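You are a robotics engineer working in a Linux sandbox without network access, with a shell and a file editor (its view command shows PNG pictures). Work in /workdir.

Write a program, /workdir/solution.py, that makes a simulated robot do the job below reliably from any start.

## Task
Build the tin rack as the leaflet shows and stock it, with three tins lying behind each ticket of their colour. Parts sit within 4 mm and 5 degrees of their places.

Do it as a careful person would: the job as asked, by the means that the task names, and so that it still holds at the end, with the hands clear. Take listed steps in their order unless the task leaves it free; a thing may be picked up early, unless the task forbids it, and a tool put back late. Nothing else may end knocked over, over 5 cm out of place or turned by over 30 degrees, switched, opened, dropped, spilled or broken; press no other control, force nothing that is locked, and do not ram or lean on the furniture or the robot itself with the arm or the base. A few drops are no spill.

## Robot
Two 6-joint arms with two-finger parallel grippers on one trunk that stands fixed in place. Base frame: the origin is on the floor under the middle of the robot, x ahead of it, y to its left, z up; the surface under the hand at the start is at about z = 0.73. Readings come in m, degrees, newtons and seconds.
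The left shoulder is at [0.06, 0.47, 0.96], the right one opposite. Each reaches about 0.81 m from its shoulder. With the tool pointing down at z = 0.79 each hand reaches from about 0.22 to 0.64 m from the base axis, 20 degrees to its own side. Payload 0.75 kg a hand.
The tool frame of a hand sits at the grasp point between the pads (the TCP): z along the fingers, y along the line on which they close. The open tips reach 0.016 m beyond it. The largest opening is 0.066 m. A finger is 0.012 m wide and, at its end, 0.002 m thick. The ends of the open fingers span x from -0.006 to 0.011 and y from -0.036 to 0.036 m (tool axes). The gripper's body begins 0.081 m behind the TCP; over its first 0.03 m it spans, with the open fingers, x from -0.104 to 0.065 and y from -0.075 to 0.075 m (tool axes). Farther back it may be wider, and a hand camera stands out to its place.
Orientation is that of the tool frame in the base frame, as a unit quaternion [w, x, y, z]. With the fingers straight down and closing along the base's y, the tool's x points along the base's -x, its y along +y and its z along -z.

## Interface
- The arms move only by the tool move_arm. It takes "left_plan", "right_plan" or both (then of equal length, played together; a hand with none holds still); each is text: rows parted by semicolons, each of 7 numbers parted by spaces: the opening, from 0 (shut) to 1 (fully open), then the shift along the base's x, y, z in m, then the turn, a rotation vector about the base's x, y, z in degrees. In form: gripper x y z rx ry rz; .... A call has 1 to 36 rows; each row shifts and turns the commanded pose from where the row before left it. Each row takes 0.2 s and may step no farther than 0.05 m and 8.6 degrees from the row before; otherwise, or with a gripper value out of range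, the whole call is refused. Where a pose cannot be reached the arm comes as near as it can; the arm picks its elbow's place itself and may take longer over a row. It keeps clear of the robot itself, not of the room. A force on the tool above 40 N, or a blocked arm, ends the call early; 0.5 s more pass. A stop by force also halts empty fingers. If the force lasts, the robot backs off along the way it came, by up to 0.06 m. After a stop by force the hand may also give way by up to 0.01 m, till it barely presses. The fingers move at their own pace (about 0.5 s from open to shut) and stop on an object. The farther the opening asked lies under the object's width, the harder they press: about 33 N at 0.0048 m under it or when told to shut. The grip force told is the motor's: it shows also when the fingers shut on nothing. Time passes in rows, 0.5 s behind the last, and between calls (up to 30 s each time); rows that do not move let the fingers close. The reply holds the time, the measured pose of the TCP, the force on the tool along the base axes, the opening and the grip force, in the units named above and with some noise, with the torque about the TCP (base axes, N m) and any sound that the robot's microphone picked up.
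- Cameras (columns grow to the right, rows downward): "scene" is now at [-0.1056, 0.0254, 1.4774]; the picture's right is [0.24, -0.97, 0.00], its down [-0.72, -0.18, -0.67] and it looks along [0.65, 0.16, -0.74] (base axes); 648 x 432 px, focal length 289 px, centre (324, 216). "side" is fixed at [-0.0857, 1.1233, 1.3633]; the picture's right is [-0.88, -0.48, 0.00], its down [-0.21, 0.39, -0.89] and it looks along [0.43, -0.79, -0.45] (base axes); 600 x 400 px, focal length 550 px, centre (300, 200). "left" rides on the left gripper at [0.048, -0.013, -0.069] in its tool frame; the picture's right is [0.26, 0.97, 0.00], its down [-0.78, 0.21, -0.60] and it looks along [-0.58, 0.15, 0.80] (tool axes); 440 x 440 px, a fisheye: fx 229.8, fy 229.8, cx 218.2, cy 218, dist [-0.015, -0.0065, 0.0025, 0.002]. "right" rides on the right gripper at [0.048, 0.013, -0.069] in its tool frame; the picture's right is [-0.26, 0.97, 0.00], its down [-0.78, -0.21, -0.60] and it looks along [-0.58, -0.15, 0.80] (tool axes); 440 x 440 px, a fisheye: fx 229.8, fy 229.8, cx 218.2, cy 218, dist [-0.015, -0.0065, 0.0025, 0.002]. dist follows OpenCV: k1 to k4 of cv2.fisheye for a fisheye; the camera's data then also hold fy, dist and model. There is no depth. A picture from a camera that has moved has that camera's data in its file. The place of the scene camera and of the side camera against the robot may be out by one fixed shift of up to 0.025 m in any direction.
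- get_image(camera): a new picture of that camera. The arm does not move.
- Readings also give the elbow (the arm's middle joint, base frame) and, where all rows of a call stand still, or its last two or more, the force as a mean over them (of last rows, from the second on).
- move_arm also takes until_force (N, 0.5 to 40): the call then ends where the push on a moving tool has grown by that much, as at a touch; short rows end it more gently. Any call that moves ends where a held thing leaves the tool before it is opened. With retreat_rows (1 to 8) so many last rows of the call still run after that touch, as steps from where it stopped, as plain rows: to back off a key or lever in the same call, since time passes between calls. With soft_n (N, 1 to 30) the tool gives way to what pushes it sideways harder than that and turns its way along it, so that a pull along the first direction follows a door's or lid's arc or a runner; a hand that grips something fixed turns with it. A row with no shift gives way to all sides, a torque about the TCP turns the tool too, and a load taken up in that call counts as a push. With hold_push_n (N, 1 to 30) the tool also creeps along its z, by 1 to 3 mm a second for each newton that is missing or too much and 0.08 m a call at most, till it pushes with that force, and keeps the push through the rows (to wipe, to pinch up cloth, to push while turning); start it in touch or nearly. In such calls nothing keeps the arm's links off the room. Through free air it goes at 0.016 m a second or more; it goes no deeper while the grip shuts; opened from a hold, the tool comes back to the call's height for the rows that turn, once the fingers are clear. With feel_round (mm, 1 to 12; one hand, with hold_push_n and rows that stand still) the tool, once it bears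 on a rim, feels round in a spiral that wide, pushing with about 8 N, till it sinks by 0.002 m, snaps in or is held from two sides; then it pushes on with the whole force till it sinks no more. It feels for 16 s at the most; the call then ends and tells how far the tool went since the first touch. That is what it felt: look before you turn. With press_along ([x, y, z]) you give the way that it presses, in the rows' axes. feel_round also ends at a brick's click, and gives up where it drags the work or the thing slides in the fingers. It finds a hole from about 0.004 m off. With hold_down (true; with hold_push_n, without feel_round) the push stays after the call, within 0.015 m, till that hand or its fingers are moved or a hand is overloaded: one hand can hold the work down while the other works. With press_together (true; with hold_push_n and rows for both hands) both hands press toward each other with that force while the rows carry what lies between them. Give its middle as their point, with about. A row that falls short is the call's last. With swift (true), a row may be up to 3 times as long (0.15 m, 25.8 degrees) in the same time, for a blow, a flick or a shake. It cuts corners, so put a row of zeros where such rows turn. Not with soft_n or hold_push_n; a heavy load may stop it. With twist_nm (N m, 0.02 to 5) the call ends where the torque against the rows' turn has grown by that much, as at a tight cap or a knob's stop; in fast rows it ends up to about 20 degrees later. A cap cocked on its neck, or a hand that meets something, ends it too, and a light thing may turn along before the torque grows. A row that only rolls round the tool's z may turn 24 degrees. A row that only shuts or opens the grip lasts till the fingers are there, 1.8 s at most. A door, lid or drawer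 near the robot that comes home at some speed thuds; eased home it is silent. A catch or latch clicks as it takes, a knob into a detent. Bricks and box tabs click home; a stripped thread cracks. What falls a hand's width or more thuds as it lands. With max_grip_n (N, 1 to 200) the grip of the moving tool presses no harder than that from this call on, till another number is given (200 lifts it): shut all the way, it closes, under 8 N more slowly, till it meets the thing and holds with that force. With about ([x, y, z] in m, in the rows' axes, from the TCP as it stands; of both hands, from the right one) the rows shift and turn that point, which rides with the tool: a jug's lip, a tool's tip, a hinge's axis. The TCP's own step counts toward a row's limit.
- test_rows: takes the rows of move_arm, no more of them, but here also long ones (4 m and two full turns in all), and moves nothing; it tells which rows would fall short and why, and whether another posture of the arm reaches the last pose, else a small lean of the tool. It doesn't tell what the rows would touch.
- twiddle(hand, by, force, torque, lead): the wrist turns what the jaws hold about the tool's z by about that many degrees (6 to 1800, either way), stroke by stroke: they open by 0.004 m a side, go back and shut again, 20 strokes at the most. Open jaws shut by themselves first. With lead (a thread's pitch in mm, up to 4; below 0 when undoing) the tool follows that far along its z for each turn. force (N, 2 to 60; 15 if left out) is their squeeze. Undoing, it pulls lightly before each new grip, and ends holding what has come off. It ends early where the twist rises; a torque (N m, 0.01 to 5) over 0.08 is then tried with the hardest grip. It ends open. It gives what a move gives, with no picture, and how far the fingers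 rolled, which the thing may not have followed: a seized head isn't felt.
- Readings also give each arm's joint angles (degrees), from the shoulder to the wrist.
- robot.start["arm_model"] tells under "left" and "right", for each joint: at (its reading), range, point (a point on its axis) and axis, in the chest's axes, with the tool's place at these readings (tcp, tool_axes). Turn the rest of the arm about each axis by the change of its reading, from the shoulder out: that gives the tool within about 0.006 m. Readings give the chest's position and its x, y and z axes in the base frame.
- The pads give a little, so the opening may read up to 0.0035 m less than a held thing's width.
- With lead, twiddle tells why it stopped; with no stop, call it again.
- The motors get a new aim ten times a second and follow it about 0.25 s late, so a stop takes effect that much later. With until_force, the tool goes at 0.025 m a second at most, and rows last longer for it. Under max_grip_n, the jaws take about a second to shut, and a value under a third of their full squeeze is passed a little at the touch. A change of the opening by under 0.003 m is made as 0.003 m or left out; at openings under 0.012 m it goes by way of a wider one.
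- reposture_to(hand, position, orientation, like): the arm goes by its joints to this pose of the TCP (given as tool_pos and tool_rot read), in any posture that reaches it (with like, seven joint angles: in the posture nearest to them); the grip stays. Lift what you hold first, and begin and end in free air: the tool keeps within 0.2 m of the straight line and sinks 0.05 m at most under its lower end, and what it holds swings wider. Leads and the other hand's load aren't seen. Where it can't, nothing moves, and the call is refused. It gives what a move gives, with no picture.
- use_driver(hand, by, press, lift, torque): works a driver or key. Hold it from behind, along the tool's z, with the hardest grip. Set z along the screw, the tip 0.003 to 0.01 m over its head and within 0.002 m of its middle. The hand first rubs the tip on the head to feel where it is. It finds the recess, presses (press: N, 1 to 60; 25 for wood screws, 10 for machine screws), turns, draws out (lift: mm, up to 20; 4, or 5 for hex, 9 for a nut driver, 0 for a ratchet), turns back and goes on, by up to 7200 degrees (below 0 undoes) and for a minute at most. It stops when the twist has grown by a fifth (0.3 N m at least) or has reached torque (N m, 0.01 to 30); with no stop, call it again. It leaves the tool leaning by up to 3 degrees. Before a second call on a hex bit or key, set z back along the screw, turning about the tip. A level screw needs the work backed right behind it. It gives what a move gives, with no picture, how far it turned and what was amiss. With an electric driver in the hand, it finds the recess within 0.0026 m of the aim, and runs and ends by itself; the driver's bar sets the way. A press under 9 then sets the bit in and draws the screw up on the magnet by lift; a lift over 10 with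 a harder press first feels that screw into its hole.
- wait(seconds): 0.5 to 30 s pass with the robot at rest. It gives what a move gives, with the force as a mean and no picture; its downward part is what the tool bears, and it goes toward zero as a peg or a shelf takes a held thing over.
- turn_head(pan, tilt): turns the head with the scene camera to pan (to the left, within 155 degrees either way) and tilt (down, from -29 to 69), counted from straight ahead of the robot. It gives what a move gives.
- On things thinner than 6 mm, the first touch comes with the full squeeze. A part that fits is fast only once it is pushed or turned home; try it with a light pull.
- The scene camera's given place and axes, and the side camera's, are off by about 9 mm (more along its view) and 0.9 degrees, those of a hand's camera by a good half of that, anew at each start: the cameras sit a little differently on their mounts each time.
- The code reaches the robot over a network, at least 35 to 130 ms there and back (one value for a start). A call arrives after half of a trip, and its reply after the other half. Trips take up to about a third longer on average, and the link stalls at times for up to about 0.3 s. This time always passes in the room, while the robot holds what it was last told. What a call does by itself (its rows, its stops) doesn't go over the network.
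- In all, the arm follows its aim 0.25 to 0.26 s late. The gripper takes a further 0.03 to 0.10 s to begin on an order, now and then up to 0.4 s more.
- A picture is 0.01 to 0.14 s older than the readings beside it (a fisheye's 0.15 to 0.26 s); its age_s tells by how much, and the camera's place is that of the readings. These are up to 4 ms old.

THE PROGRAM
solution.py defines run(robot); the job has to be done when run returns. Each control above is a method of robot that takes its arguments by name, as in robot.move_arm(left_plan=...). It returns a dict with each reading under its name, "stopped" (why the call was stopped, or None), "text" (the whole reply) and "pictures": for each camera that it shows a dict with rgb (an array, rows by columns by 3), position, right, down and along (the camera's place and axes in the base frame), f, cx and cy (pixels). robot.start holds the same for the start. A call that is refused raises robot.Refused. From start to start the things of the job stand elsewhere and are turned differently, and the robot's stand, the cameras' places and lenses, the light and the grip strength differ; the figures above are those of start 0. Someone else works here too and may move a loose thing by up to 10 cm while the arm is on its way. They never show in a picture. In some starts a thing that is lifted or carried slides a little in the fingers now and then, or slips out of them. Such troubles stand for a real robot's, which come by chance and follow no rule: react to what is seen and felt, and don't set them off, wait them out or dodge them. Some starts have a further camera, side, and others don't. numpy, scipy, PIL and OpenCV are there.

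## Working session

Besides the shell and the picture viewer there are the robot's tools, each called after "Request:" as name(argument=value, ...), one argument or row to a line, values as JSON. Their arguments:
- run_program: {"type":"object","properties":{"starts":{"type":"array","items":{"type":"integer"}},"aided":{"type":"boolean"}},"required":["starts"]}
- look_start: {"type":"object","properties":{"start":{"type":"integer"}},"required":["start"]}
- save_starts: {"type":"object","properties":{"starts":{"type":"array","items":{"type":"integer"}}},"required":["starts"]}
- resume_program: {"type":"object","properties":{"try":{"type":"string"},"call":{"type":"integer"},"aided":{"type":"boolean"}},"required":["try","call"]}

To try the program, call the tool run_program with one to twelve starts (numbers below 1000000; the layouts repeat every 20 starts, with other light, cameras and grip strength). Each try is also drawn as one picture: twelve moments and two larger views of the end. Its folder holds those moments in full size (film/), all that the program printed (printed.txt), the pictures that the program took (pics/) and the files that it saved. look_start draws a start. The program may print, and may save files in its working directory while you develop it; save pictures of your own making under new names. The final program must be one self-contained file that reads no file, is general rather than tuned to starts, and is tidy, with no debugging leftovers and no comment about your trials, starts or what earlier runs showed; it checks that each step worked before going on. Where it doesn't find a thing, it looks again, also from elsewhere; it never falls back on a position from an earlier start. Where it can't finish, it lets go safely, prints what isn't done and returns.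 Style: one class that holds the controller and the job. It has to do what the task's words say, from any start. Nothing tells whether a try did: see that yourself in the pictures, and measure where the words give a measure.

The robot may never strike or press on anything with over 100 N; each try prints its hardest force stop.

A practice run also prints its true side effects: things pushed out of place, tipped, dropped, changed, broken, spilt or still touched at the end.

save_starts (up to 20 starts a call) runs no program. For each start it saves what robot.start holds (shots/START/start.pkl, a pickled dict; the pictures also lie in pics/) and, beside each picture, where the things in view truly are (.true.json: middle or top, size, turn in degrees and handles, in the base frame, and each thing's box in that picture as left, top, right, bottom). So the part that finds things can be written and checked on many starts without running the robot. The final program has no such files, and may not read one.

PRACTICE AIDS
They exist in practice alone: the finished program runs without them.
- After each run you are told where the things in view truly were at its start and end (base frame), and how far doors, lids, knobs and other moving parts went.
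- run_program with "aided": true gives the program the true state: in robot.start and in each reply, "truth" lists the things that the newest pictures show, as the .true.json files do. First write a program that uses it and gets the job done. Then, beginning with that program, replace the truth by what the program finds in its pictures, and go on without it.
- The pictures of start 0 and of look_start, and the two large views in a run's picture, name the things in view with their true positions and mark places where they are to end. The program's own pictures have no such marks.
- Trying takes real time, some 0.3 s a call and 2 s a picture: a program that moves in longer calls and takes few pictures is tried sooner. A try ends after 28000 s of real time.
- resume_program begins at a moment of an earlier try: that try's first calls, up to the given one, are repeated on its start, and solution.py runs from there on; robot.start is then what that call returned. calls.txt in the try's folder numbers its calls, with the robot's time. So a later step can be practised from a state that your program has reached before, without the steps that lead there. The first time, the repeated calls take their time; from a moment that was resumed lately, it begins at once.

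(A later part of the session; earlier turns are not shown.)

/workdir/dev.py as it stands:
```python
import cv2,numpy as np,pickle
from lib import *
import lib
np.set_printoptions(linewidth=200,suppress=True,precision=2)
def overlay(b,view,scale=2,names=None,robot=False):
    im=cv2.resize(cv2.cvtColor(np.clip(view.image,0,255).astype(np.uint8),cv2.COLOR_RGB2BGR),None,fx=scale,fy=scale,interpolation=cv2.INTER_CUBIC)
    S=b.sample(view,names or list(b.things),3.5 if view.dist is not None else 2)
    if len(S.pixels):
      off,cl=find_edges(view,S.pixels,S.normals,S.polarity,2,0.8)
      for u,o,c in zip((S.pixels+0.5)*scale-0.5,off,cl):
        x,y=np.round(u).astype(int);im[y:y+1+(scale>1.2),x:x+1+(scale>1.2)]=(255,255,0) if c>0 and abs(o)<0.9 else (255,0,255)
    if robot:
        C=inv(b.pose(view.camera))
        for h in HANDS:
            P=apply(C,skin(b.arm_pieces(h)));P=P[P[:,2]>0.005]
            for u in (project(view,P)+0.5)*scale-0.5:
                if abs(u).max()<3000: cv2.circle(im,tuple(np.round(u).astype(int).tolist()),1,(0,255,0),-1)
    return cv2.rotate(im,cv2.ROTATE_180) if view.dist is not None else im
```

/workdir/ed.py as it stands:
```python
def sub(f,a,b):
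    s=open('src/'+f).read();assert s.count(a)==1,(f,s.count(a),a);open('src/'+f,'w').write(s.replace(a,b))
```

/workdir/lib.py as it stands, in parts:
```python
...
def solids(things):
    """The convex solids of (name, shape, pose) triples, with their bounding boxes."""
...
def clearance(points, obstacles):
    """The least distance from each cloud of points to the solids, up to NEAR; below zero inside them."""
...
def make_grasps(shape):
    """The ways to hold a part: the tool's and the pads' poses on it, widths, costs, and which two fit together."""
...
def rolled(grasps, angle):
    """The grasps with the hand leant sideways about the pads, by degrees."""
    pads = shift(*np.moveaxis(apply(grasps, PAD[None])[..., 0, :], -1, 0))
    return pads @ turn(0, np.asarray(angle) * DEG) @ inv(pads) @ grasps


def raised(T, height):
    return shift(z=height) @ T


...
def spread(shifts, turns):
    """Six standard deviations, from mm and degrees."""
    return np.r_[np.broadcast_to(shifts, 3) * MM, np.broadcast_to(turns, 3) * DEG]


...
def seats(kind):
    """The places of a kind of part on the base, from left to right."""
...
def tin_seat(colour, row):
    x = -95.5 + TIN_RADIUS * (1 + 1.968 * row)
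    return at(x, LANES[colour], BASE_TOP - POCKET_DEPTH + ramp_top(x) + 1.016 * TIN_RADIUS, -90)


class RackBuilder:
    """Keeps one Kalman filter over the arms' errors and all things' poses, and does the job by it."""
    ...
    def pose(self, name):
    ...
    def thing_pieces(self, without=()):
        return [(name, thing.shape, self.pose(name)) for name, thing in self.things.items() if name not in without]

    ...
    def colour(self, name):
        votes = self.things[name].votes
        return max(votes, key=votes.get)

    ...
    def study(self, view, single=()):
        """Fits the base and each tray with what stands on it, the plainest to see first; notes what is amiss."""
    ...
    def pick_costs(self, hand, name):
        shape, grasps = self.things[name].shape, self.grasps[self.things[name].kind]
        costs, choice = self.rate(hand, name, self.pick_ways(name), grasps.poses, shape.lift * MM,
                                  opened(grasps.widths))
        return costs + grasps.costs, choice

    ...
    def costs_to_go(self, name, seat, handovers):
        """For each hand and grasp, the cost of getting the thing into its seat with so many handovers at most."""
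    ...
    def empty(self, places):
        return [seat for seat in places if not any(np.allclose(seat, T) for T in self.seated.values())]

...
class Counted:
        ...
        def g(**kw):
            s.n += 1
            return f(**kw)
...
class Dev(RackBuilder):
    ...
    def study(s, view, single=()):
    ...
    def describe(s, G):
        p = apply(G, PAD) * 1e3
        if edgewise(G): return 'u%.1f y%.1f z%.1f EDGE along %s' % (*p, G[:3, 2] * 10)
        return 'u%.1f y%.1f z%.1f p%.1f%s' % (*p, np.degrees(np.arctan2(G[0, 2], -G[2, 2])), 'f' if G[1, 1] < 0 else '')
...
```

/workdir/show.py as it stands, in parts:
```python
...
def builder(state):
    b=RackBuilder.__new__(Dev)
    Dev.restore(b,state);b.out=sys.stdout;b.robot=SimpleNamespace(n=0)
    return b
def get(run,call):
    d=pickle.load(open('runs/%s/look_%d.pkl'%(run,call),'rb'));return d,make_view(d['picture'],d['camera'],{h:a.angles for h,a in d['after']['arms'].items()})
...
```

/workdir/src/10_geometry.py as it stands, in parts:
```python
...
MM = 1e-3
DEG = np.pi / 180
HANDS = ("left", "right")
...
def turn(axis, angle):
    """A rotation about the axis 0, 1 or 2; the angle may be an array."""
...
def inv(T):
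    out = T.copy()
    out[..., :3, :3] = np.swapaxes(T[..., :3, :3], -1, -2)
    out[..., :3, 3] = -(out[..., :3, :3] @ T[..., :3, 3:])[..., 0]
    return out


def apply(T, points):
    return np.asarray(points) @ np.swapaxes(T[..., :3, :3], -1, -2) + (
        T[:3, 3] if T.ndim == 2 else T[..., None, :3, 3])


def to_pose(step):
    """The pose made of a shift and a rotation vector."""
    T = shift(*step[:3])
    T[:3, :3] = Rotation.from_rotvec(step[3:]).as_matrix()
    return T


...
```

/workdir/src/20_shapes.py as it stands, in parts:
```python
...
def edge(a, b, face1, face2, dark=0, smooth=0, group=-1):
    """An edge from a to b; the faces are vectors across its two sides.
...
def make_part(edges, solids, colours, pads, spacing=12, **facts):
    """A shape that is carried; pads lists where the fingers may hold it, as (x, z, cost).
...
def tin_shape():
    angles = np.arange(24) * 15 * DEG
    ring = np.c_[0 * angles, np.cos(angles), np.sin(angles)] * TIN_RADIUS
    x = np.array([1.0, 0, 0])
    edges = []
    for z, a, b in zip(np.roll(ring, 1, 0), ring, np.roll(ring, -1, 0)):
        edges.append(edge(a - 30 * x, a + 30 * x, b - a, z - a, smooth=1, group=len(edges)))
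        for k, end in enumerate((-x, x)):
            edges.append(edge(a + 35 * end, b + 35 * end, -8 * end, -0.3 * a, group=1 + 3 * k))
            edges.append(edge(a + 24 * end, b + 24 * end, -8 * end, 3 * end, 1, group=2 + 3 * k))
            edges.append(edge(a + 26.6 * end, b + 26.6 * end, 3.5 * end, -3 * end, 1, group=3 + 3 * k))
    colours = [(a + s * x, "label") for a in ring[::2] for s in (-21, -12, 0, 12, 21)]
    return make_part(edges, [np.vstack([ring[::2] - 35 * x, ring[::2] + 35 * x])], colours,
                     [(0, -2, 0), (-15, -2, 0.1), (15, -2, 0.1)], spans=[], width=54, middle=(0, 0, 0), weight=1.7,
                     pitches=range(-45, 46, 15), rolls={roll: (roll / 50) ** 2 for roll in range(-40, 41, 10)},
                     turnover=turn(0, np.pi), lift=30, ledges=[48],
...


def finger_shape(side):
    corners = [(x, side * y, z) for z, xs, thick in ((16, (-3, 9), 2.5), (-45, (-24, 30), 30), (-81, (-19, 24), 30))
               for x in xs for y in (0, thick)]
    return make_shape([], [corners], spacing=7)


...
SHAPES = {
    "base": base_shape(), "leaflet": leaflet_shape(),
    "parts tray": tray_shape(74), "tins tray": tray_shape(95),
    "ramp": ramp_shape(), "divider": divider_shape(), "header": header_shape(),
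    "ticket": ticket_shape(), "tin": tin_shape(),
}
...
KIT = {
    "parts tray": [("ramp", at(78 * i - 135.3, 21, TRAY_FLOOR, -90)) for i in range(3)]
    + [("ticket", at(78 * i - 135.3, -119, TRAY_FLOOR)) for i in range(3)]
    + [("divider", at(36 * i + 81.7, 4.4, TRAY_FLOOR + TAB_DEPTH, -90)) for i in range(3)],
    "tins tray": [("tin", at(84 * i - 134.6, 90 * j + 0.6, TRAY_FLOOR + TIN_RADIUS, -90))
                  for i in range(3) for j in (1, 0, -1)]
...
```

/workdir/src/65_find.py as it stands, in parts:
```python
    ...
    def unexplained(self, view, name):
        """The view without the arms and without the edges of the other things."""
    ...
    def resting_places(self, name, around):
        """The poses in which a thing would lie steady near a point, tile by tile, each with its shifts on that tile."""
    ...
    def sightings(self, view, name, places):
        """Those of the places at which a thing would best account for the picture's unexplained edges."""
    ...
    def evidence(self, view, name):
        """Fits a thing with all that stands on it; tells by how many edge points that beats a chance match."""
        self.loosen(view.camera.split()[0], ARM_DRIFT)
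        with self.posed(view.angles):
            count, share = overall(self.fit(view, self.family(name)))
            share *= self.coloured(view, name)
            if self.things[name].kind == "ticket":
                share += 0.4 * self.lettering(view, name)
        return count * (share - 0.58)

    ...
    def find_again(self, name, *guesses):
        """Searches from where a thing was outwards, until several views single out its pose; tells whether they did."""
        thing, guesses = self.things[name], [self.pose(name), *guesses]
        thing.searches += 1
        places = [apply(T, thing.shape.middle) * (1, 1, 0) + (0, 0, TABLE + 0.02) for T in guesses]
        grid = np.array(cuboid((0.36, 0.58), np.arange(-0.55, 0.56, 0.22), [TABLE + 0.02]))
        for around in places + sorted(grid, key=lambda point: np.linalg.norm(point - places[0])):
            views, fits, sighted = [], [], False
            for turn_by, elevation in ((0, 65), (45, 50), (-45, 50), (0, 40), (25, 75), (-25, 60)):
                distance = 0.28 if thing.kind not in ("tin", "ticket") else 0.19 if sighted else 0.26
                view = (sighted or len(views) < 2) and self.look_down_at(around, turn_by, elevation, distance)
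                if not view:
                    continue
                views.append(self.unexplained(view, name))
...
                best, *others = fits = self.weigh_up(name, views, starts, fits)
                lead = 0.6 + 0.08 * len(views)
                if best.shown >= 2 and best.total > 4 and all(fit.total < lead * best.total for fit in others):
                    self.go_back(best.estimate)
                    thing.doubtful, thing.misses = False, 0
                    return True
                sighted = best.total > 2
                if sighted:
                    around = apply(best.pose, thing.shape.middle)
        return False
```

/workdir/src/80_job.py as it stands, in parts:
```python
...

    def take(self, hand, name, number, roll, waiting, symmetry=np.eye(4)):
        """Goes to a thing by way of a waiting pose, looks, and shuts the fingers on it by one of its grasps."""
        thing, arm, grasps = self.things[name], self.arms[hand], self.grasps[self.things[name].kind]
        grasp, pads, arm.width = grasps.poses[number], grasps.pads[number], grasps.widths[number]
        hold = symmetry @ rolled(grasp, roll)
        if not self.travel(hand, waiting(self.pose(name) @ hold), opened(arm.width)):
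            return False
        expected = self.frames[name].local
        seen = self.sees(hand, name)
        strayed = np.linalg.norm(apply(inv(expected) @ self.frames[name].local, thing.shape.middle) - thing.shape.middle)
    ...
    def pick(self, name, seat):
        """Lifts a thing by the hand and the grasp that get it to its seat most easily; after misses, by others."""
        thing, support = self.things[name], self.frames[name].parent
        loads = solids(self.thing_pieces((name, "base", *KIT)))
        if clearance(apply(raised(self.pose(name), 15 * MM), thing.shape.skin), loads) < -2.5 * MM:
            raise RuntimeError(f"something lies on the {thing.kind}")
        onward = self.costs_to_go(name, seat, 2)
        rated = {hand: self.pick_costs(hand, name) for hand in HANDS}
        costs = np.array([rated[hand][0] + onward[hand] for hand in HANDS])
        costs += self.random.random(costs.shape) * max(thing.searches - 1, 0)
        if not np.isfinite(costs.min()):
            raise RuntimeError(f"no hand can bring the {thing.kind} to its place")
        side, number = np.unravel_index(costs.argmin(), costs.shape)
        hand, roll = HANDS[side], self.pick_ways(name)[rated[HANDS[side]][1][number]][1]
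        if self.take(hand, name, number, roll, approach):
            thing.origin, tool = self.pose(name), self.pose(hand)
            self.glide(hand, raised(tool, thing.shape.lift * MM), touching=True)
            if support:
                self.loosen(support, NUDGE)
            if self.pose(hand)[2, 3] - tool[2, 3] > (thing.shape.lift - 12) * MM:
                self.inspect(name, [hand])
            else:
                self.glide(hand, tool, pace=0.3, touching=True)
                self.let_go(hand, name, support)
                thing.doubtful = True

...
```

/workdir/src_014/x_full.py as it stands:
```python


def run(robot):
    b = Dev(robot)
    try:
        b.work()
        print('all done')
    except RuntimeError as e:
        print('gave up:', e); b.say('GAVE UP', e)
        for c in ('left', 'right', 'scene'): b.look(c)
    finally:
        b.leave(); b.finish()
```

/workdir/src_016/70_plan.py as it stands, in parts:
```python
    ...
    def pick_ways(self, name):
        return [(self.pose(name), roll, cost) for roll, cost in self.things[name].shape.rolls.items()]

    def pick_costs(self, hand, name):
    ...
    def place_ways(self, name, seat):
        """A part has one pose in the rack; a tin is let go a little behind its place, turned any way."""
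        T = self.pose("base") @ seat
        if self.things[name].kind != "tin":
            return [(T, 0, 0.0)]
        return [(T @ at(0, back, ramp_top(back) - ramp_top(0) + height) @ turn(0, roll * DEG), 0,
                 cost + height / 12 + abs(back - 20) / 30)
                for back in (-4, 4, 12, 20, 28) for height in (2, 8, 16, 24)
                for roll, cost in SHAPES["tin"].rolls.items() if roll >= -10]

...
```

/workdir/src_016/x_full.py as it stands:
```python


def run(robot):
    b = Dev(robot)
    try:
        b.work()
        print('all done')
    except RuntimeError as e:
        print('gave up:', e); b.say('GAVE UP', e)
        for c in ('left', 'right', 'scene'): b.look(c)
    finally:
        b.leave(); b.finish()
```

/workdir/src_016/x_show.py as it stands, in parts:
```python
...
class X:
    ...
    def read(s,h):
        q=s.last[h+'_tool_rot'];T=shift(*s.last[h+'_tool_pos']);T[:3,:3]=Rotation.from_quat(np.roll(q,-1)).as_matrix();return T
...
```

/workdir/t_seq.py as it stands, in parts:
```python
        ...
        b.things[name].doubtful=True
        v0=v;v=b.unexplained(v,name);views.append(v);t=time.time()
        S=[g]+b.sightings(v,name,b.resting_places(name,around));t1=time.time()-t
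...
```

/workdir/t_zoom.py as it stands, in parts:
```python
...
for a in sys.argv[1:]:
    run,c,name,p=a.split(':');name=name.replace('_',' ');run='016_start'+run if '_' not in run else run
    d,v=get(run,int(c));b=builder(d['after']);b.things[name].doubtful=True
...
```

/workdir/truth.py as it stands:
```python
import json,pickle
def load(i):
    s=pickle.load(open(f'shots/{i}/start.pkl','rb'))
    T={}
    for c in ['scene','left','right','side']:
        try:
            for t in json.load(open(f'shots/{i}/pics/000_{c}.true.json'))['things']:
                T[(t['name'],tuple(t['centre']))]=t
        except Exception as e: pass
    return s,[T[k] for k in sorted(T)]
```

View /workdir/v/s.png

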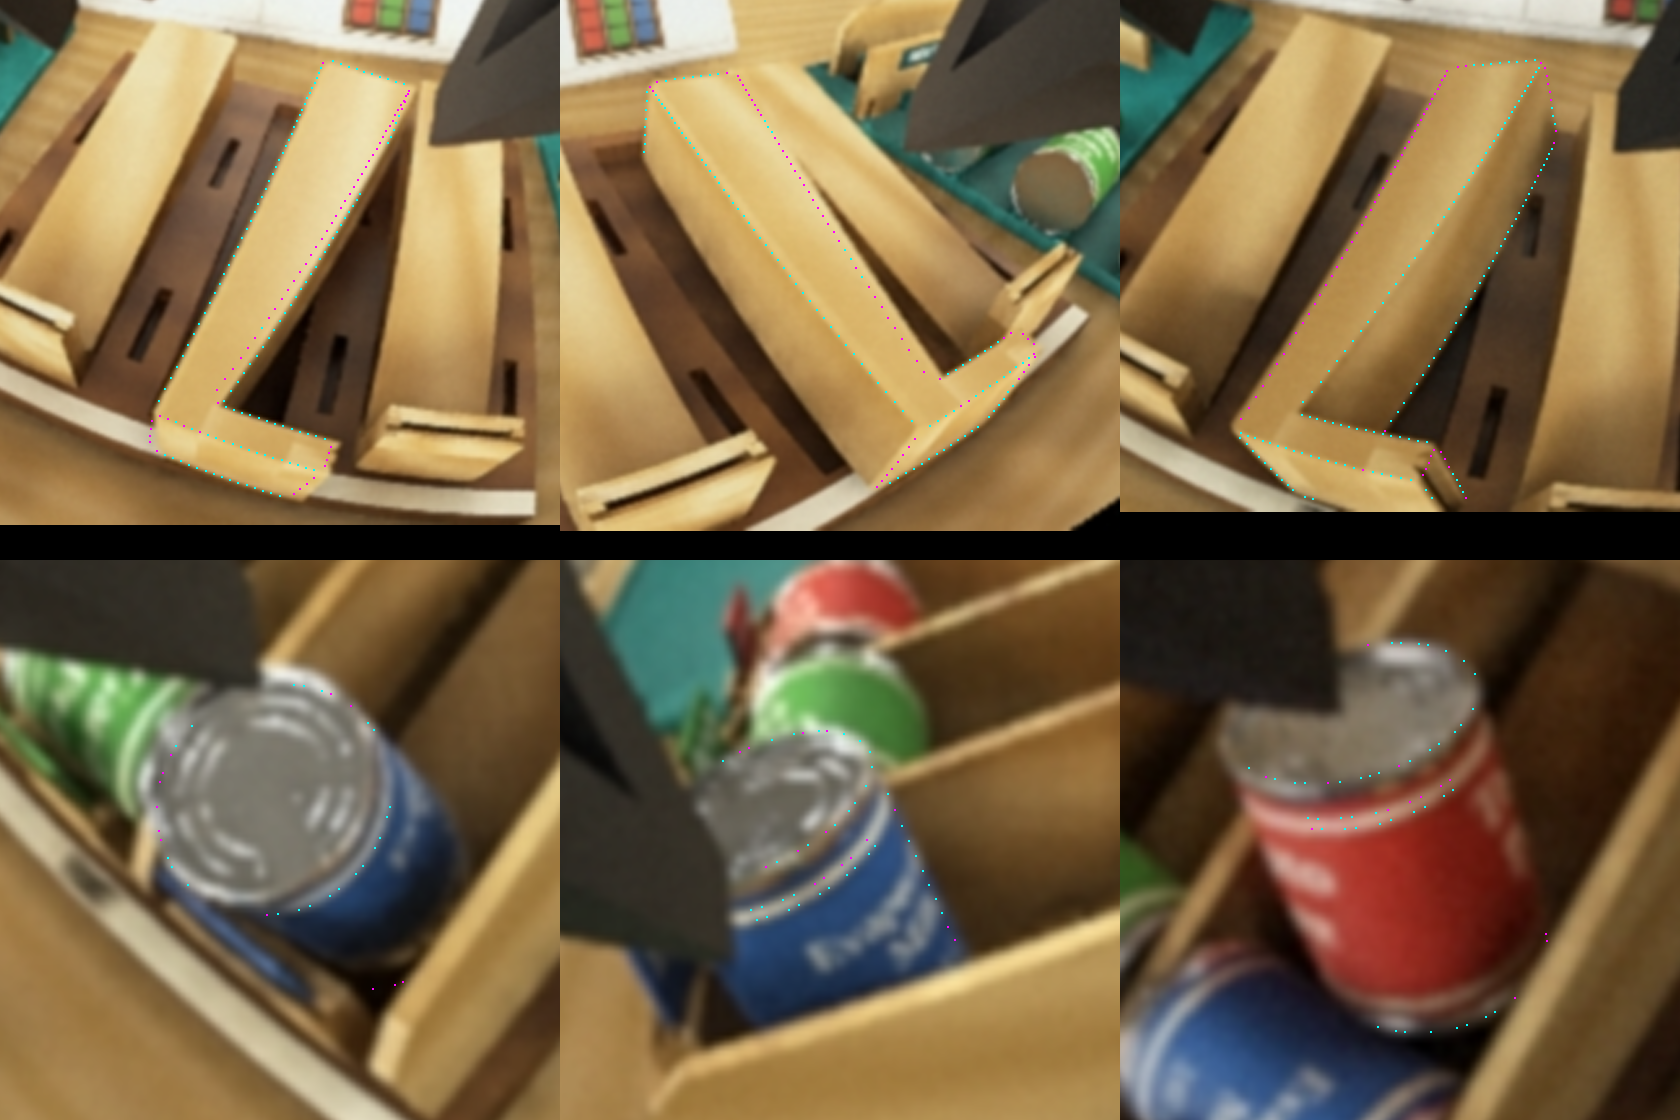

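```bash
cd /workdir; cat > t_tin.py <<'EOF'
from show import *
import glob,random
random.seed(1);fs=sorted(glob.glob('runs/014_start6[1259]/look_*.pkl'));random.shuffle(fs);R=[];k=0
for f in fs:
    run=f.split('/')[1];c=int(f.split('_')[-1][:-4]);d,v=get(run,c)
    if not (d['single'] and 'tin' in d['single'][0]): continue
    b=builder(d['before']);RackBuilder.study(b,v,d['single']);n=d['single'][0];a=builder(d['after'])
    T=inv(a.pose(v.camera))@a.pose(n);U=inv(b.pose(v.camera))@b.pose(n)
    R.append((*d['matches'][n],*v.matches[n],np.linalg.norm(T[:3,3]-U[:3,3])*1e3));k+=1
    if k==90: break
R=np.array(R);print(np.percentile(R,[0,5,25,50,95,100],axis=0).round(2)*[1,100,1,100,1])
EOF
cat > e.py <<'EOF'
from ed import sub
sub('20_shapes.py','edge(a - 30 * x, a + 30 * x, b - a, z - a, smooth=1','edge(a - 30 * x, a + 30 * x, 3 * (b - a), 3 * (z - a), smooth=1')
s=open('src/20_shapes.py').read()
a=s.index('    return make_part(edges, [np.vstack([ring'); b=s.index('def finger_shape')
s=s[:a]+'''    pads = [(s, -2, cost) for s, cost in ((0, 0), (-15, 0.1), (15, 0.1), (-24, 0.8), (24, 0.8))]
    return make_part(edges, [np.vstack([ring[::2] - 35 * x, ring[::2] + 35 * x])], colours, pads, spans=[],
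                     width=54, weight=1.7, pitches=(-90, -70, *range(-45, 46, 15), 70, 90), turnover=turn(0, np.pi),
                     lift=30, ledges=[48], tilts=(0,), leans=range(-90, 91, 10), yaws=range(-180, 0, 10))


'''+s[b:]
open('src/20_shapes.py','w').write(s)
sub('70_plan.py','''        return [(self.pose(name), roll, cost) for roll, cost in self.things[name].shape.rolls.items()]
''','''        """The hand may lean sideways a little on a part; a tin counts as turned any way about its axis."""
        if self.things[name].kind != "tin":
            return [(self.pose(name), roll, cost) for roll, cost in self.things[name].shape.rolls.items()]
        T = self.pose(name)
        poses = T @ turn(0, np.arctan2(-T[2, 1], T[2, 2]) + np.arange(36) * 10 * DEG)
        return [(P, 0, 2.7 * (poses[0, 2, 2] - P[2, 2])) for P in poses if P[2, 2] > poses[0, 2, 2] - 0.4]
''')
sub('70_plan.py','''                 cost + height / 12 + abs(back - 20) / 30)
                for back in (-4, 4, 12, 20, 28) for height in (2, 8, 16, 24)
                for roll, cost in SHAPES["tin"].rolls.items() if roll >= -10]''','''                 (roll / 50) ** 2 + height / 12 + abs(back - 20) / 30)
                for back, height, roll in product((-4, 4, 12, 20, 28), (2, 8, 16, 24), range(-10, 41, 10))]''')
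sub('80_job.py','''        hand, roll = HANDS[side], self.pick_ways(name)[rated[HANDS[side]][1][number]][1]
        if self.take(hand, name, number, roll, approach):''','''        hand, (T, roll, _) = HANDS[side], self.pick_ways(name)[rated[HANDS[side]][1][number]]
        if self.take(hand, name, number, roll, approach, inv(self.pose(name)) @ T):''')
sub('80_job.py','symmetry=np.eye(4)):\n        """Goes to a thing','symmetry):\n        """Goes to a thing')
sub('65_find.py','        return count * (share - 0.58)','        return count * (share - (0.45 if self.things[name].kind == "tin" else 0.58))')
EOF
python e.py;  ./build.sh src/x_full.py
export OMP_NUM_THREADS=1 OPENBLAS_NUM_THREADS=1
python t_tin.py > o1.txt 2>&1 & python t_seq.py s2 23:tin_17:338,340 33:tin_16:453,455 25:tin_18:397,399 20:tin_13:524,526 28:tin_13:363,365 31:tin_13:380,382 > o2.txt 2>&1; wait; cat o1.txt o2.txt | sed -E 's/ +/ /g'; cat t_fake.py | head -30
```

```text
[[ 10. 65. 17. 67. 0. ]
 [ 29.9 73. 38.9 73. 0. ]
 [125. 80. 125.5 80. 0. ]
 [164.5 85. 164.5 85. 0.01]
 [262.55 93. 262.55 92. 0.33]
 [280. 96. 280. 96. 1.1 ]]
start23 tin 17 338 5s 4s 2/0 1/0 0/0 -0/0 [415.53 -28.91 793.01][116.78 5.24 134.15] 
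start23 tin 17 340 5s 6s 18/2 -5/0 -8/0 -12/0 [419. -21.08 792.9 ][-37.57 -92.06 -42.88] OK
start33 tin 16 453 3s 4s 14/1 9/1 7/1 4/1 [470.84 -62.03 811.44][ 74.37 38.69 -118.43] 
start33 tin 16 455 5s 7s 24/2 0/1 -2/1 -7/1 [470.37 -61.18 811.85][ 75.06 38.82 -118.4 ] OK
start25 tin 18 397 5s 4s 16/1 12/1 5/1 -1/0 [427.33 -64.44 805.93][ -67.63 3.15 -165.12] 
start25 tin 18 399 4s 7s 48/2 10/1 -7/0 -36/0 [428.23 -67.66 812. ][ -51.17 -39.05 -161.8 ] OK
start20 tin 13 524 4s 4s 24/1 7/1 3/1 2/1 [501. -78.38 765.83][ 11.57 -1.78 -88.32] 
start20 tin 13 526 4s 8s 73/2 4/1 -9/0 -17/0 [500.74 -79.15 767.81][ 0.79 6.15 -88.56] OK
start28 tin 13 363 4s 4s 48/1 -5/0 -12/0 -14/0 [ 300.23 -267.96 761.09][ 1.78 -1.78 -87.27] 
start28 tin 13 365 3s 6s 91/2 -13/0 -22/0 -26/0 [ 301.77 -267.66 760.27][ 2.76 -3.03 -87.24] OK
start31 tin 13 380 3s 3s 35/1 19/1 2/1 1/0 [433.35 -47.59 766.94][ 11.4 5.28 -98.94] 
start31 tin 13 382 3s 5s 78/2 -3/1 -7/0 -23/0 [433.61 -47.43 766.51][ 6.65 10.38 -98.53] OK
from fake import *
for i in map(int,sys.argv[1:]):
    t=time.time();b=Fake(i)
    try: b.work();r='ok'
    except RuntimeError as e: r=str(e)
    b.leave();L=b.out.getvalue();open('v/fake_%d.txt'%i,'w').write(L)
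    print(i,r,'calls',b.robot.n,'looks',b.nlook,'t %.0f'%b.reply['t'],'takes',L.count('TAKE'),'missed',L.count('MISSED'),'places',L.count('PLACE'),'failed',L.count('FAILED'),'cpu %.0f'%(time.time()-t),'elbow',sorted((round(m['path'][:,2].min()/DEG),m['held'] or '') for m in b.moves if m['touching'])[:9:2],'j2 %.0f'%max(m['path'][:,1].max()/DEG for m in b.moves),flush=True)
```

```bash
cd /workdir; cat > t_pl.py <<'EOF'
"""t_pl.py RUN:call:name:pose ... : the plan for a thing at a pose"""
from show import *
import time
G={kind: make_grasps(shape) for kind, shape in SHAPES.items() if hasattr(shape, "pads")}
print({k:len(g.poses) for k,g in G.items()})
for a in sys.argv[1:]:
    run,c,name,p=a.split(':');name=name.replace('_',' ');run='016_start'+run if '_' not in run else run
    d,v=get(run,int(c));b=builder(d['after']);b.grasps=G;t=time.time()
    b.frames[name].local=inv(b.pose(b.frames[name].parent))@to_pose(np.array([float(x) for x in p.split(',')])*spread(1,1))
    kind=b.things[name].kind
    seat=b.empty([tin_seat(b.colour(name),r) for r in range(3)] if kind=='tin' else seats(kind))[0]
    loads = solids(b.thing_pieces((name, "base", *KIT)))
    print(a[:14],'load %.1f'%(1e3*clearance(apply(raised(b.pose(name), 15 * MM), b.things[name].shape.skin), loads)),end=' ')
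    on=b.costs_to_go(name,seat,2)
    for h in HANDS:
        c,ch=b.pick_costs(h,name);k=(c+on[h]).argmin();T,roll,_=b.pick_ways(name)[ch[k]]
        print(h,'%.1f+%.1f'%(c[k],on[h][k]),b.describe(G[kind].poses[k]),roll,'n',np.isfinite(c+on[h]).sum(),'down %.2f'%(T@rolled(G[kind].poses[k],roll))[2,2],end=' | ')
    print('%.0fs'%(time.time()-t))
EOF
export OMP_NUM_THREADS=1 OPENBLAS_NUM_THREADS=1
python t_fake.py 0 5 > o1.txt 2>&1 &
python t_pl.py 23:340:tin_17:419,-21.08,792.9,-37.57,-92.06,-42.88 33:455:tin_16:470.37,-61.18,811.85,75.06,38.82,-118.4 25:399:tin_18:428.23,-67.66,812,-51.17,-39.05,-161.8 20:526:tin_13:500.74,-79.15,767.81,0.79,6.15,-88.56 32:73:ramp_2:463.16,335.94,765.03,-20.06,-6.61,-35.85 33:37:ramp_3:425.6,167.8,739.56,0.36,35.52,175.37 30:107:ramp_4:436.3,41.4,768.5,86.8,-7.7,-7.9 24:83:ramp_4:497.4,68.7,761.8,65.4,0,-6.8 21:77:ramp_4:402.32,235.36,768.95,-45.99,80.59,-107.83; wait; cat o1.txt
```

```text
{'ramp': 293, 'divider': 326, 'header': 416, 'ticket': 312, 'tin': 110}
23:340:tin_17: load 3.3 left 1.7+1.9 u15.0 y0.0 z-2.0 p-70.0f 0 n 12 down -0.97 | right 1.8+2.0 u24.0 y0.0 z-2.0 p-70.0 0 n 13 down -0.98 | 1s
33:455:tin_16: load 5.0 left 2.0+3.1 u-24.0 y0.0 z-2.0 p30.0 0 n 5 down -0.76 | right 0.4+1.8 u-15.0 y0.0 z-2.0 p45.0f 0 n 15 down -0.93 | 1s
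25:399:tin_18: load 1.6 left 0.6+1.9 u15.0 y0.0 z-2.0 p-45.0 0 n 17 down -0.95 | right 0.4+1.8 u15.0 y0.0 z-2.0 p-30.0 0 n 18 down -0.99 | 1s
20:526:tin_13: load 16.2 left inf+6.5 u0.0 y0.0 z-2.0 p-90.0 0 n 0 down 0.08 | right 0.1+2.6 u0.0 y0.0 z-2.0 p-30.0 0 n 44 down -0.82 | 1s
32:73:ramp_2:4 load 4.1 left 0.9+0.5 u38.5 y0.0 z26.0 p0.0 0 n 120 down -0.93 | right inf+inf u-26.5 y0.0 z14.2 p-15.0 0 n 0 down -0.96 | 0s
33:37:ramp_3:4 load 16.2 left 1.1+0.4 u-0.5 y0.0 z25.9 p-0.0f 0 n 52 down -0.92 | right inf+inf u-26.5 y0.0 z14.2 p-15.0 0 n 0 down -0.89 | 0s
30:107:ramp_4: load 4.5 left 2.6+2.3 u25.0 y14.0 z19.3 EDGE along [ -0. -10.  -0.] 0 n 28 down -1.00 | right 3.1+1.5 u0.0 y14.0 z17.0 EDGE along [ 7.04 -7.07  0.63] 0 n 22 down -0.70 | 0s
24:83:ramp_4:4 load 10.5 left 2.1+3.8 u0.0 y14.0 z17.0 EDGE along [  0. -10.  -0.] 0 n 28 down -0.91 | right inf+inf u-26.5 y0.0 z14.2 p-15.0 0 n 0 down -0.39 | 0s
21:77:ramp_4:4 load 2.0 left 2.1+2.2 u25.0 y-14.0 z19.3 EDGE along [ 0. 10. -0.] 0 n 45 down -0.97 | right inf+4.6 u-26.5 y0.0 z14.2 p-15.0 0 n 0 down -0.25 | 0s
Traceback (most recent call last):
  File "/workdir/t_fake.py", line 4, in <module>
    try: b.work();r='ok'
         ~~~~~~^^
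  File "/workdir/lib.py", line 2097, in work
    self.survey()
    ~~~~~~~~~~~^^
  File "/workdir/lib.py", line 1435, in survey
    self.view_from(hand, *wish)
    ~~~~~~~~~~~~~~^^^^^^^^^^^^^
  File "/workdir/lib.py", line 1424, in view_from
    return self.visit(hand, self.pose(name)[:3, 3], wishes) and self.look(hand)
                                                                ~~~~~~~~~^^^^^^
  File "/workdir/fake.py", line 46, in look
    s.views.setdefault(camera,make_view(s.robot.start['pictures'][camera],camera+' camera'))
                              ~~~~~~~~~^^^^^^^^^^^^^^^^^^^^^^^^^^^^^^^^^^^^^^^^^^^^^^^^^^^^
TypeError: make_view() missing 1 required positional argument: 'angles'
```

```bash
cd /workdir; sed -i "s/camera+' camera'))/camera+' camera',{}))/" fake.py; for r in runs/01[2345]_* runs/016_*; do grep -E 'MARK search|best fit|FOUND' $r/dev.txt | awk -v r=${r#runs/} '/MARK search/{n=$5"_"$6; on=(r !~ /^016/ || $5!="ramp" && $5!="tin"); s=""; k=0; next} /FOUND/{if(on) print r":"n":"s, k, ($3=="NOT"?"NO":"ok"); on=0; next} on{k++; if(k<=4) s=s (s?",":"") substr($1,2)}'; done | column -c 200
```

```text
bash: column: command not found
```

```bash
cd /workdir; for r in runs/01[2345]_* runs/016_*; do grep -E 'MARK search|best fit|FOUND' $r/dev.txt | awk -v r=${r#runs/} '/MARK search/{n=$5"_"$6; on=(r !~ /^016/ || $5!="ramp" && $5!="tin"); s=""; k=0; next} /FOUND/{if(on) print r":"n":"s, k, ($3=="NOT"?"NO":"ok"); on=0; next} on{k++; if(k<=4) s=s (s?",":"") substr($1,2)}'; done | sed 's/start//' | paste - - -
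```

```text
012_47:divider_10:182,184 2 ok	012_47:divider_10:192,194 2 ok	012_47:divider_10:202,204 2 ok
012_47:divider_10:212,214 2 ok	012_47:divider_10:222,224 2 ok	012_47:divider_10:232,234 2 ok
012_47:divider_10:242,244 2 ok	012_47:divider_10:252,254 2 ok	012_48:ramp_2:48,50 2 ok
012_48:tin_12:281,283 2 ok	012_48:tin_16:361,363 2 ok	012_49:ramp_2:46,48 2 ok
012_58:ramp_4:67,69 2 ok	013_107:base_:253,255,257,259 22 NO	013_60:tin_13:318,320 2 ok
013_63:ramp_3:34,36 2 ok	013_67:divider_22:252,254,256,258 4 ok	013_67:divider_10:286,288 2 ok
013_71:ramp_2:53,55 2 ok	013_72:tin_12:271,273 2 ok	013_72:tin_17:323,325 2 ok
013_76:ramp_3:62,64 2 ok	013_76:ramp_4:87,89 2 ok	014_127:ticket_7:301,303 2 ok
014_147:ramp_3:73,75 2 ok	014_147:ticket_7:312,314,316 3 ok	014_62:tin_20:436,438 2 ok
014_65:ticket_7:207,209 2 ok	014_67:ticket_7:327,329 2 ok	014_67:tin_18:525,527,529 3 ok
014_68:ramp_2:56,58 2 ok	014_69:header_21:176,178 2 ok	015_68:ramp_2:56,58,60,62 6 ok
015_68:ticket_6:206,208,210 3 ok	016_20:ticket_5:233,235 2 ok	016_23:ticket_6:261,263,265 3 ok
016_24:ticket_7:333,335,337,339 6 ok	016_25:ticket_6:263,265,267,269 5 ok	016_26:ticket_5:231,233,235 3 ok
016_26:ticket_5:247,249,251,253 6 ok	016_28:divider_9:112,114,116,118 4 ok	016_28:ticket_6:279,281 2 ok
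016_29:ticket_5:233,235,237,239 29 ok	016_29:ticket_5:298,300,302,304 28 ok	016_29:ticket_5:361,363,365,367 6 ok
016_29:ticket_5:375,377,379,381 33 ok	016_31:ticket_7:261,263,265,267 4 ok	016_33:divider_8:196,198 2 ok
016_33:ticket_6:314,316 2 ok	016_33:ticket_6:329,331,333,335 13 ok	
```

```bash
cd /workdir; export OMP_NUM_THREADS=1 OPENBLAS_NUM_THREADS=1
(python t_fake.py 0; python t_seq.py s1 014_start127:ticket_7:301,303 014_start147:ticket_7:312,314,316 015_start68:ticket_6:206,208,210 23:ticket_6:261,263,265 25:ticket_6:263,265,267,269 31:ticket_7:261,263,265,267 014_start65:ticket_7:207,209 014_start67:tin_18:525,527,529 ) > o1.txt 2>&1 & python t_seq.py s2 014_start69:header_21:176,178 28:divider_9:112,114,116,118 013_start67:divider_22:252,254,256,258  > o2.txt 2>&1; wait; cat o1.txt o2.txt | sed -E 's/ +/ /g' | cut -c1-150
```

```text
0 ok calls 321 looks 175 t 854 takes 27 missed 0 places 20 failed 0 cpu 54 elbow [(35, 'divider 10'), (37, 'tin 17'), (39, 'divider 22'), (40, 'header
start127 ticket 7 301 3s 3s 5/1 1/0 0/0 0/0 [438.03 8.27 777.66][ -0.12 -0.2 -98.69] 
start127 ticket 7 303 3s 5s 1/1 -0/0 -1/1 -1/0 [438.18 8.31 776.62][ 1.31 -1.28 -98.36] 
start147 ticket 7 312 3s 3s 4/1 0/0 -1/0 [543.37 169.94 733.97][ 12.81 3.55 175.59] 
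start147 ticket 7 314 3s 4s 9/2 -1/0 -3/0 -9/0 [544.42 168.35 732.49][ 9.96 7.79 178.45] OK
start68 ticket 6 206 2s 1s 1/0 0/0 0/0 0/0 [431.2 248.07 732. ][ 0. 0. 168.] 
start68 ticket 6 208 2s 2s 0/0 0/0 0/0 0/0 [423.88 219.63 733. ][ 24.24 114.04 114.04] 
start68 ticket 6 210 2s 2s 0/0 0/0 0/0 0/0 [423.88 219.63 733. ][ 24.24 114.04 114.04] 
start23 ticket 6 261 2s 3s 1/0 -0/0 -1/0 -2/0 [382.77 222.13 732. ][ 0. 0. 156.] 
start23 ticket 6 263 2s 5s 8/1 -2/0 -4/0 -7/0 [382.2 222.79 735.06][ -1.01 0.43 163.12] 
start23 ticket 6 265 2s 6s 22/3 -6/0 -8/0 -10/0 [382.7 222.35 735.52][ -1.15 0.47 163.51] OK
start25 ticket 6 263 2s 3s 12/1 3/1 2/1 -1/0 [359.79 209.35 740.67][-79. -75.49 65.96] 
start25 ticket 6 265 2s 5s 15/2 4/1 -4/0 -5/1 [361.7 210.22 738.17][-74.46 -67.34 72.34] OK
start31 ticket 7 261 3s 3s -2/0 -2/0 -2/0 -3/0 [488.96 283.06 736.14][54.6 79.45 62.61] 
start31 ticket 7 263 3s 4s 5/1 -4/0 -4/0 -5/0 [500.86 296.95 730. ][ 0. 0. 168.] 
start31 ticket 7 265 3s 6s 1/1 -4/0 -5/0 -5/0 [499.98 293.02 730.35][ 2.91 28.49 163.37] 
start31 ticket 7 267 4s 7s -2/1 -8/0 -10/0 -11/0 [502.21 298.92 725.5 ][ 1.41 -4.55 167.02] 
start65 ticket 7 207 3s 3s 4/1 2/1 -1/0 -2/0 [463.68 221.22 732. ][0. 0. 0.] 
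start65 ticket 7 209 3s 4s 11/2 8/2 -3/0 -4/0 [460.82 221.49 724.88][ -7.98 -1.57 -179.54] 
start67 tin 18 525 3s 3s 38/1 -1/0 -4/0 -5/0 [ 550.64 -225.47 760.49][ -1.11 0.7 -92.43] 
start67 tin 18 527 3s 5s 88/2 -4/0 -21/0 -38/0 [ 550.64 -225.12 760.71][ 1.54 -2.06 -92.3 ] OK
start69 header 21 176 36s 4s 40/1 28/1 17/1 10/1 [ 573.83 -222.39 735.17][ -0.54 0.01 -93.69] 
start69 header 21 178 29s 6s 69/2 54/2 37/2 -10/1 [ 574.19 -223.16 735.59][ -0.47 -0.07 -93.69] 
start28 divider 9 112 40s 3s 27/1 10/1 10/1 9/1 [560.58 352.47 744.73][ -1.52 2. -89.51] 
start28 divider 9 114 32s 7s 37/2 -7/1 -7/0 -10/0 [560.81 352.7 744.52][ -1.74 1.84 -89.63] OK
start67 divider 22 252 40s 3s 5/1 2/1 1/0 1/0 [ 473.14 -179.16 769.57][-52.41 19.88 -1.99] 
start67 divider 22 254 34s 5s 61/2 -14/0 -16/1 -22/0 [ 523.36 -129.46 752.69][56.32 -0.32 -0.86] OK
```

```bash
cd /workdir; cat > e.py <<'EOF'
from ed import sub
sub('65_find.py','''                views.append(self.unexplained(view, name))
                starts = guesses + self.sightings(views[-1], name, self.resting_places(name, around))
''','''                rest = self.unexplained(view, name)
                views.append(view if labelled else rest)
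                starts = guesses + self.sightings(rest, name, self.resting_places(name, around))
''')
sub('65_find.py','''distance = 0.28 if thing.kind not in ("tin", "ticket") else 0.19 if sighted else 0.26''','''distance = (0.19 if sighted else 0.25) if labelled else 0.28''')
sub('65_find.py','''        thing.searches += 1
''','''        thing.searches += 1
        labelled = thing.kind in ("tin", "ticket")
''')
EOF
python e.py; ./build.sh src/x_full.py; sed -i "s/views.append(v);t=/views.append(v0 if name[:2]=='ti' else v);t=/" t_seq.py;  export OMP_NUM_THREADS=1 OPENBLAS_NUM_THREADS=1
(python t_seq.py s1 014_start127:ticket_7:301,303 015_start68:ticket_6:206,208,210 31:ticket_7:261,263,265,267 014_start65:ticket_7:207,209  ) > o1.txt 2>&1 & python t_seq.py s2 26:ticket_5:231,233,235 24:ticket_7:333,335,337,339 23:tin_17:338,340 33:ticket_6:314,316  > o2.txt 2>&1; wait; cat o1.txt o2.txt | sed -E 's/ +/ /g' | cut -c1-150;  python -c "
import cv2,numpy as np
a=cv2.imread('v/s1.png');b=cv2.imread('v/s2.png');cv2.imwrite('v/s.png',np.vstack([a,b]))"; grep -h FOUND runs/015_start68/dev.txt runs/016_start31/dev.txt runs/014_start{127,65}/dev.txt | grep ticket | sed -E 's/ +/ /g'
```

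```text
start127 ticket 7 301 3s 3s 6/1 3/1 1/0 1/0 [438.9 8.22 778.13][ 0.99 -1.05 -98.35] 
start127 ticket 7 303 4s 5s 15/2 -1/0 -2/0 -2/0 [439.47 8.27 778.14][ 2.34 -2.29 -98.28] OK
start68 ticket 6 206 2s 1s 0/0 0/0 -0/0 -0/0 [423.88 219.63 733. ][ 24.24 114.04 114.04] 
start68 ticket 6 208 2s 3s 0/0 0/0 0/0 -8/0 [423.88 219.63 733. ][ 24.24 114.04 114.04] 
start68 ticket 6 210 2s 3s 0/0 0/0 0/0 0/0 [423.88 219.63 733. ][ 24.24 114.04 114.04] 
start31 ticket 7 261 3s 3s -2/0 -2/0 -2/0 -3/0 [488.96 310.83 733. ][72.01 64.84 64.84] 
start31 ticket 7 263 3s 4s -3/0 -7/0 -8/0 -9/0 [500.33 298.67 727.46][ -2.27 -6.42 165.52] 
start31 ticket 7 265 3s 5s 7/2 -11/0 -11/0 -11/0 [500.7 297.82 726.46][ -0.61 -4.36 166.09] OK
start65 ticket 7 207 3s 3s 4/1 1/0 0/0 -1/0 [463.68 221.22 732. ][0. 0. 0.] 
start65 ticket 7 209 3s 5s 16/2 -4/0 -6/0 -8/0 [463.03 221.82 729.17][ -5.09 -2.18 -179.88] OK
start26 ticket 5 231 1s 2s 6/1 1/0 1/0 0/0 [289.19 123.3 732. ][0. 0. 0.] 
start26 ticket 5 233 1s 5s 0/0 -1/1 -2/0 -2/0 [295.19 147.3 733. ][90. 0. -0.] 
start26 ticket 5 235 2s 6s 14/2 0/0 -2/0 -3/0 [288.4 123.01 732.37][0.41 0.07 1.86] OK
start24 ticket 7 333 5s 3s 1/0 0/0 -1/0 -2/0 [418.25 152.69 751.8 ][-7.58 -6.66 83.89] 
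start24 ticket 7 335 3s 5s 1/1 -3/0 -6/0 -7/0 [412.01 152.78 752. ][ 0. 0. 84.] 
start24 ticket 7 337 3s 5s 1/1 -6/0 -6/0 -7/0 [412.01 152.78 752. ][ 0. 0. 84.] 
start24 ticket 7 339 3s 6s 2/1 -1/0 -6/0 -8/0 [412.01 152.78 752. ][ 0. 0. 84.] 
start23 tin 17 338 3s 3s 6/1 4/1 -3/0 -4/0 [417.63 -16.35 804.53][ -61.03 -33.38 -107.45] 
start23 tin 17 340 4s 5s 15/1 -6/0 -12/0 -14/0 [418.8 -20.62 793.13][ 27.31 78.44 -23.38] 
start33 ticket 6 314 1s 1s 0/0 0/0 -0/0 -2/0 [366.83 255.37 733. ][-76.87 -55.85 55.85] 
start33 ticket 6 316 1s 2s 0/0 0/0 -10/0 -11/0 [365.3 251.93 733. ][-80.93 -46.72 46.72] 
[210 503] FOUND ticket 6 moved [37.9 -7.9 0.6][ 22.9 110.2 116.6] at [421.2 222.5 734.8][ 22.9 110.1 116.6]
[267 585] FOUND ticket 7 moved [ -1. 0.5 -119.4][ -3.7 1. -177.8] at [500. 297.5 729.5][ 3.1 -0.6 168.1]
[303 648] FOUND ticket 7 moved [ 0.6 -0. -0.3][ 0.2 -0.5 0.2] at [438.7 8.3 777.4][ 0.5 -0.4 -98.4]
[209 432] FOUND ticket 7 moved [ 0. 2.2 -1.3][4.9 0.7 0.6] at [463.7 223.2 733.1][4.9 0.6 0.2]
```

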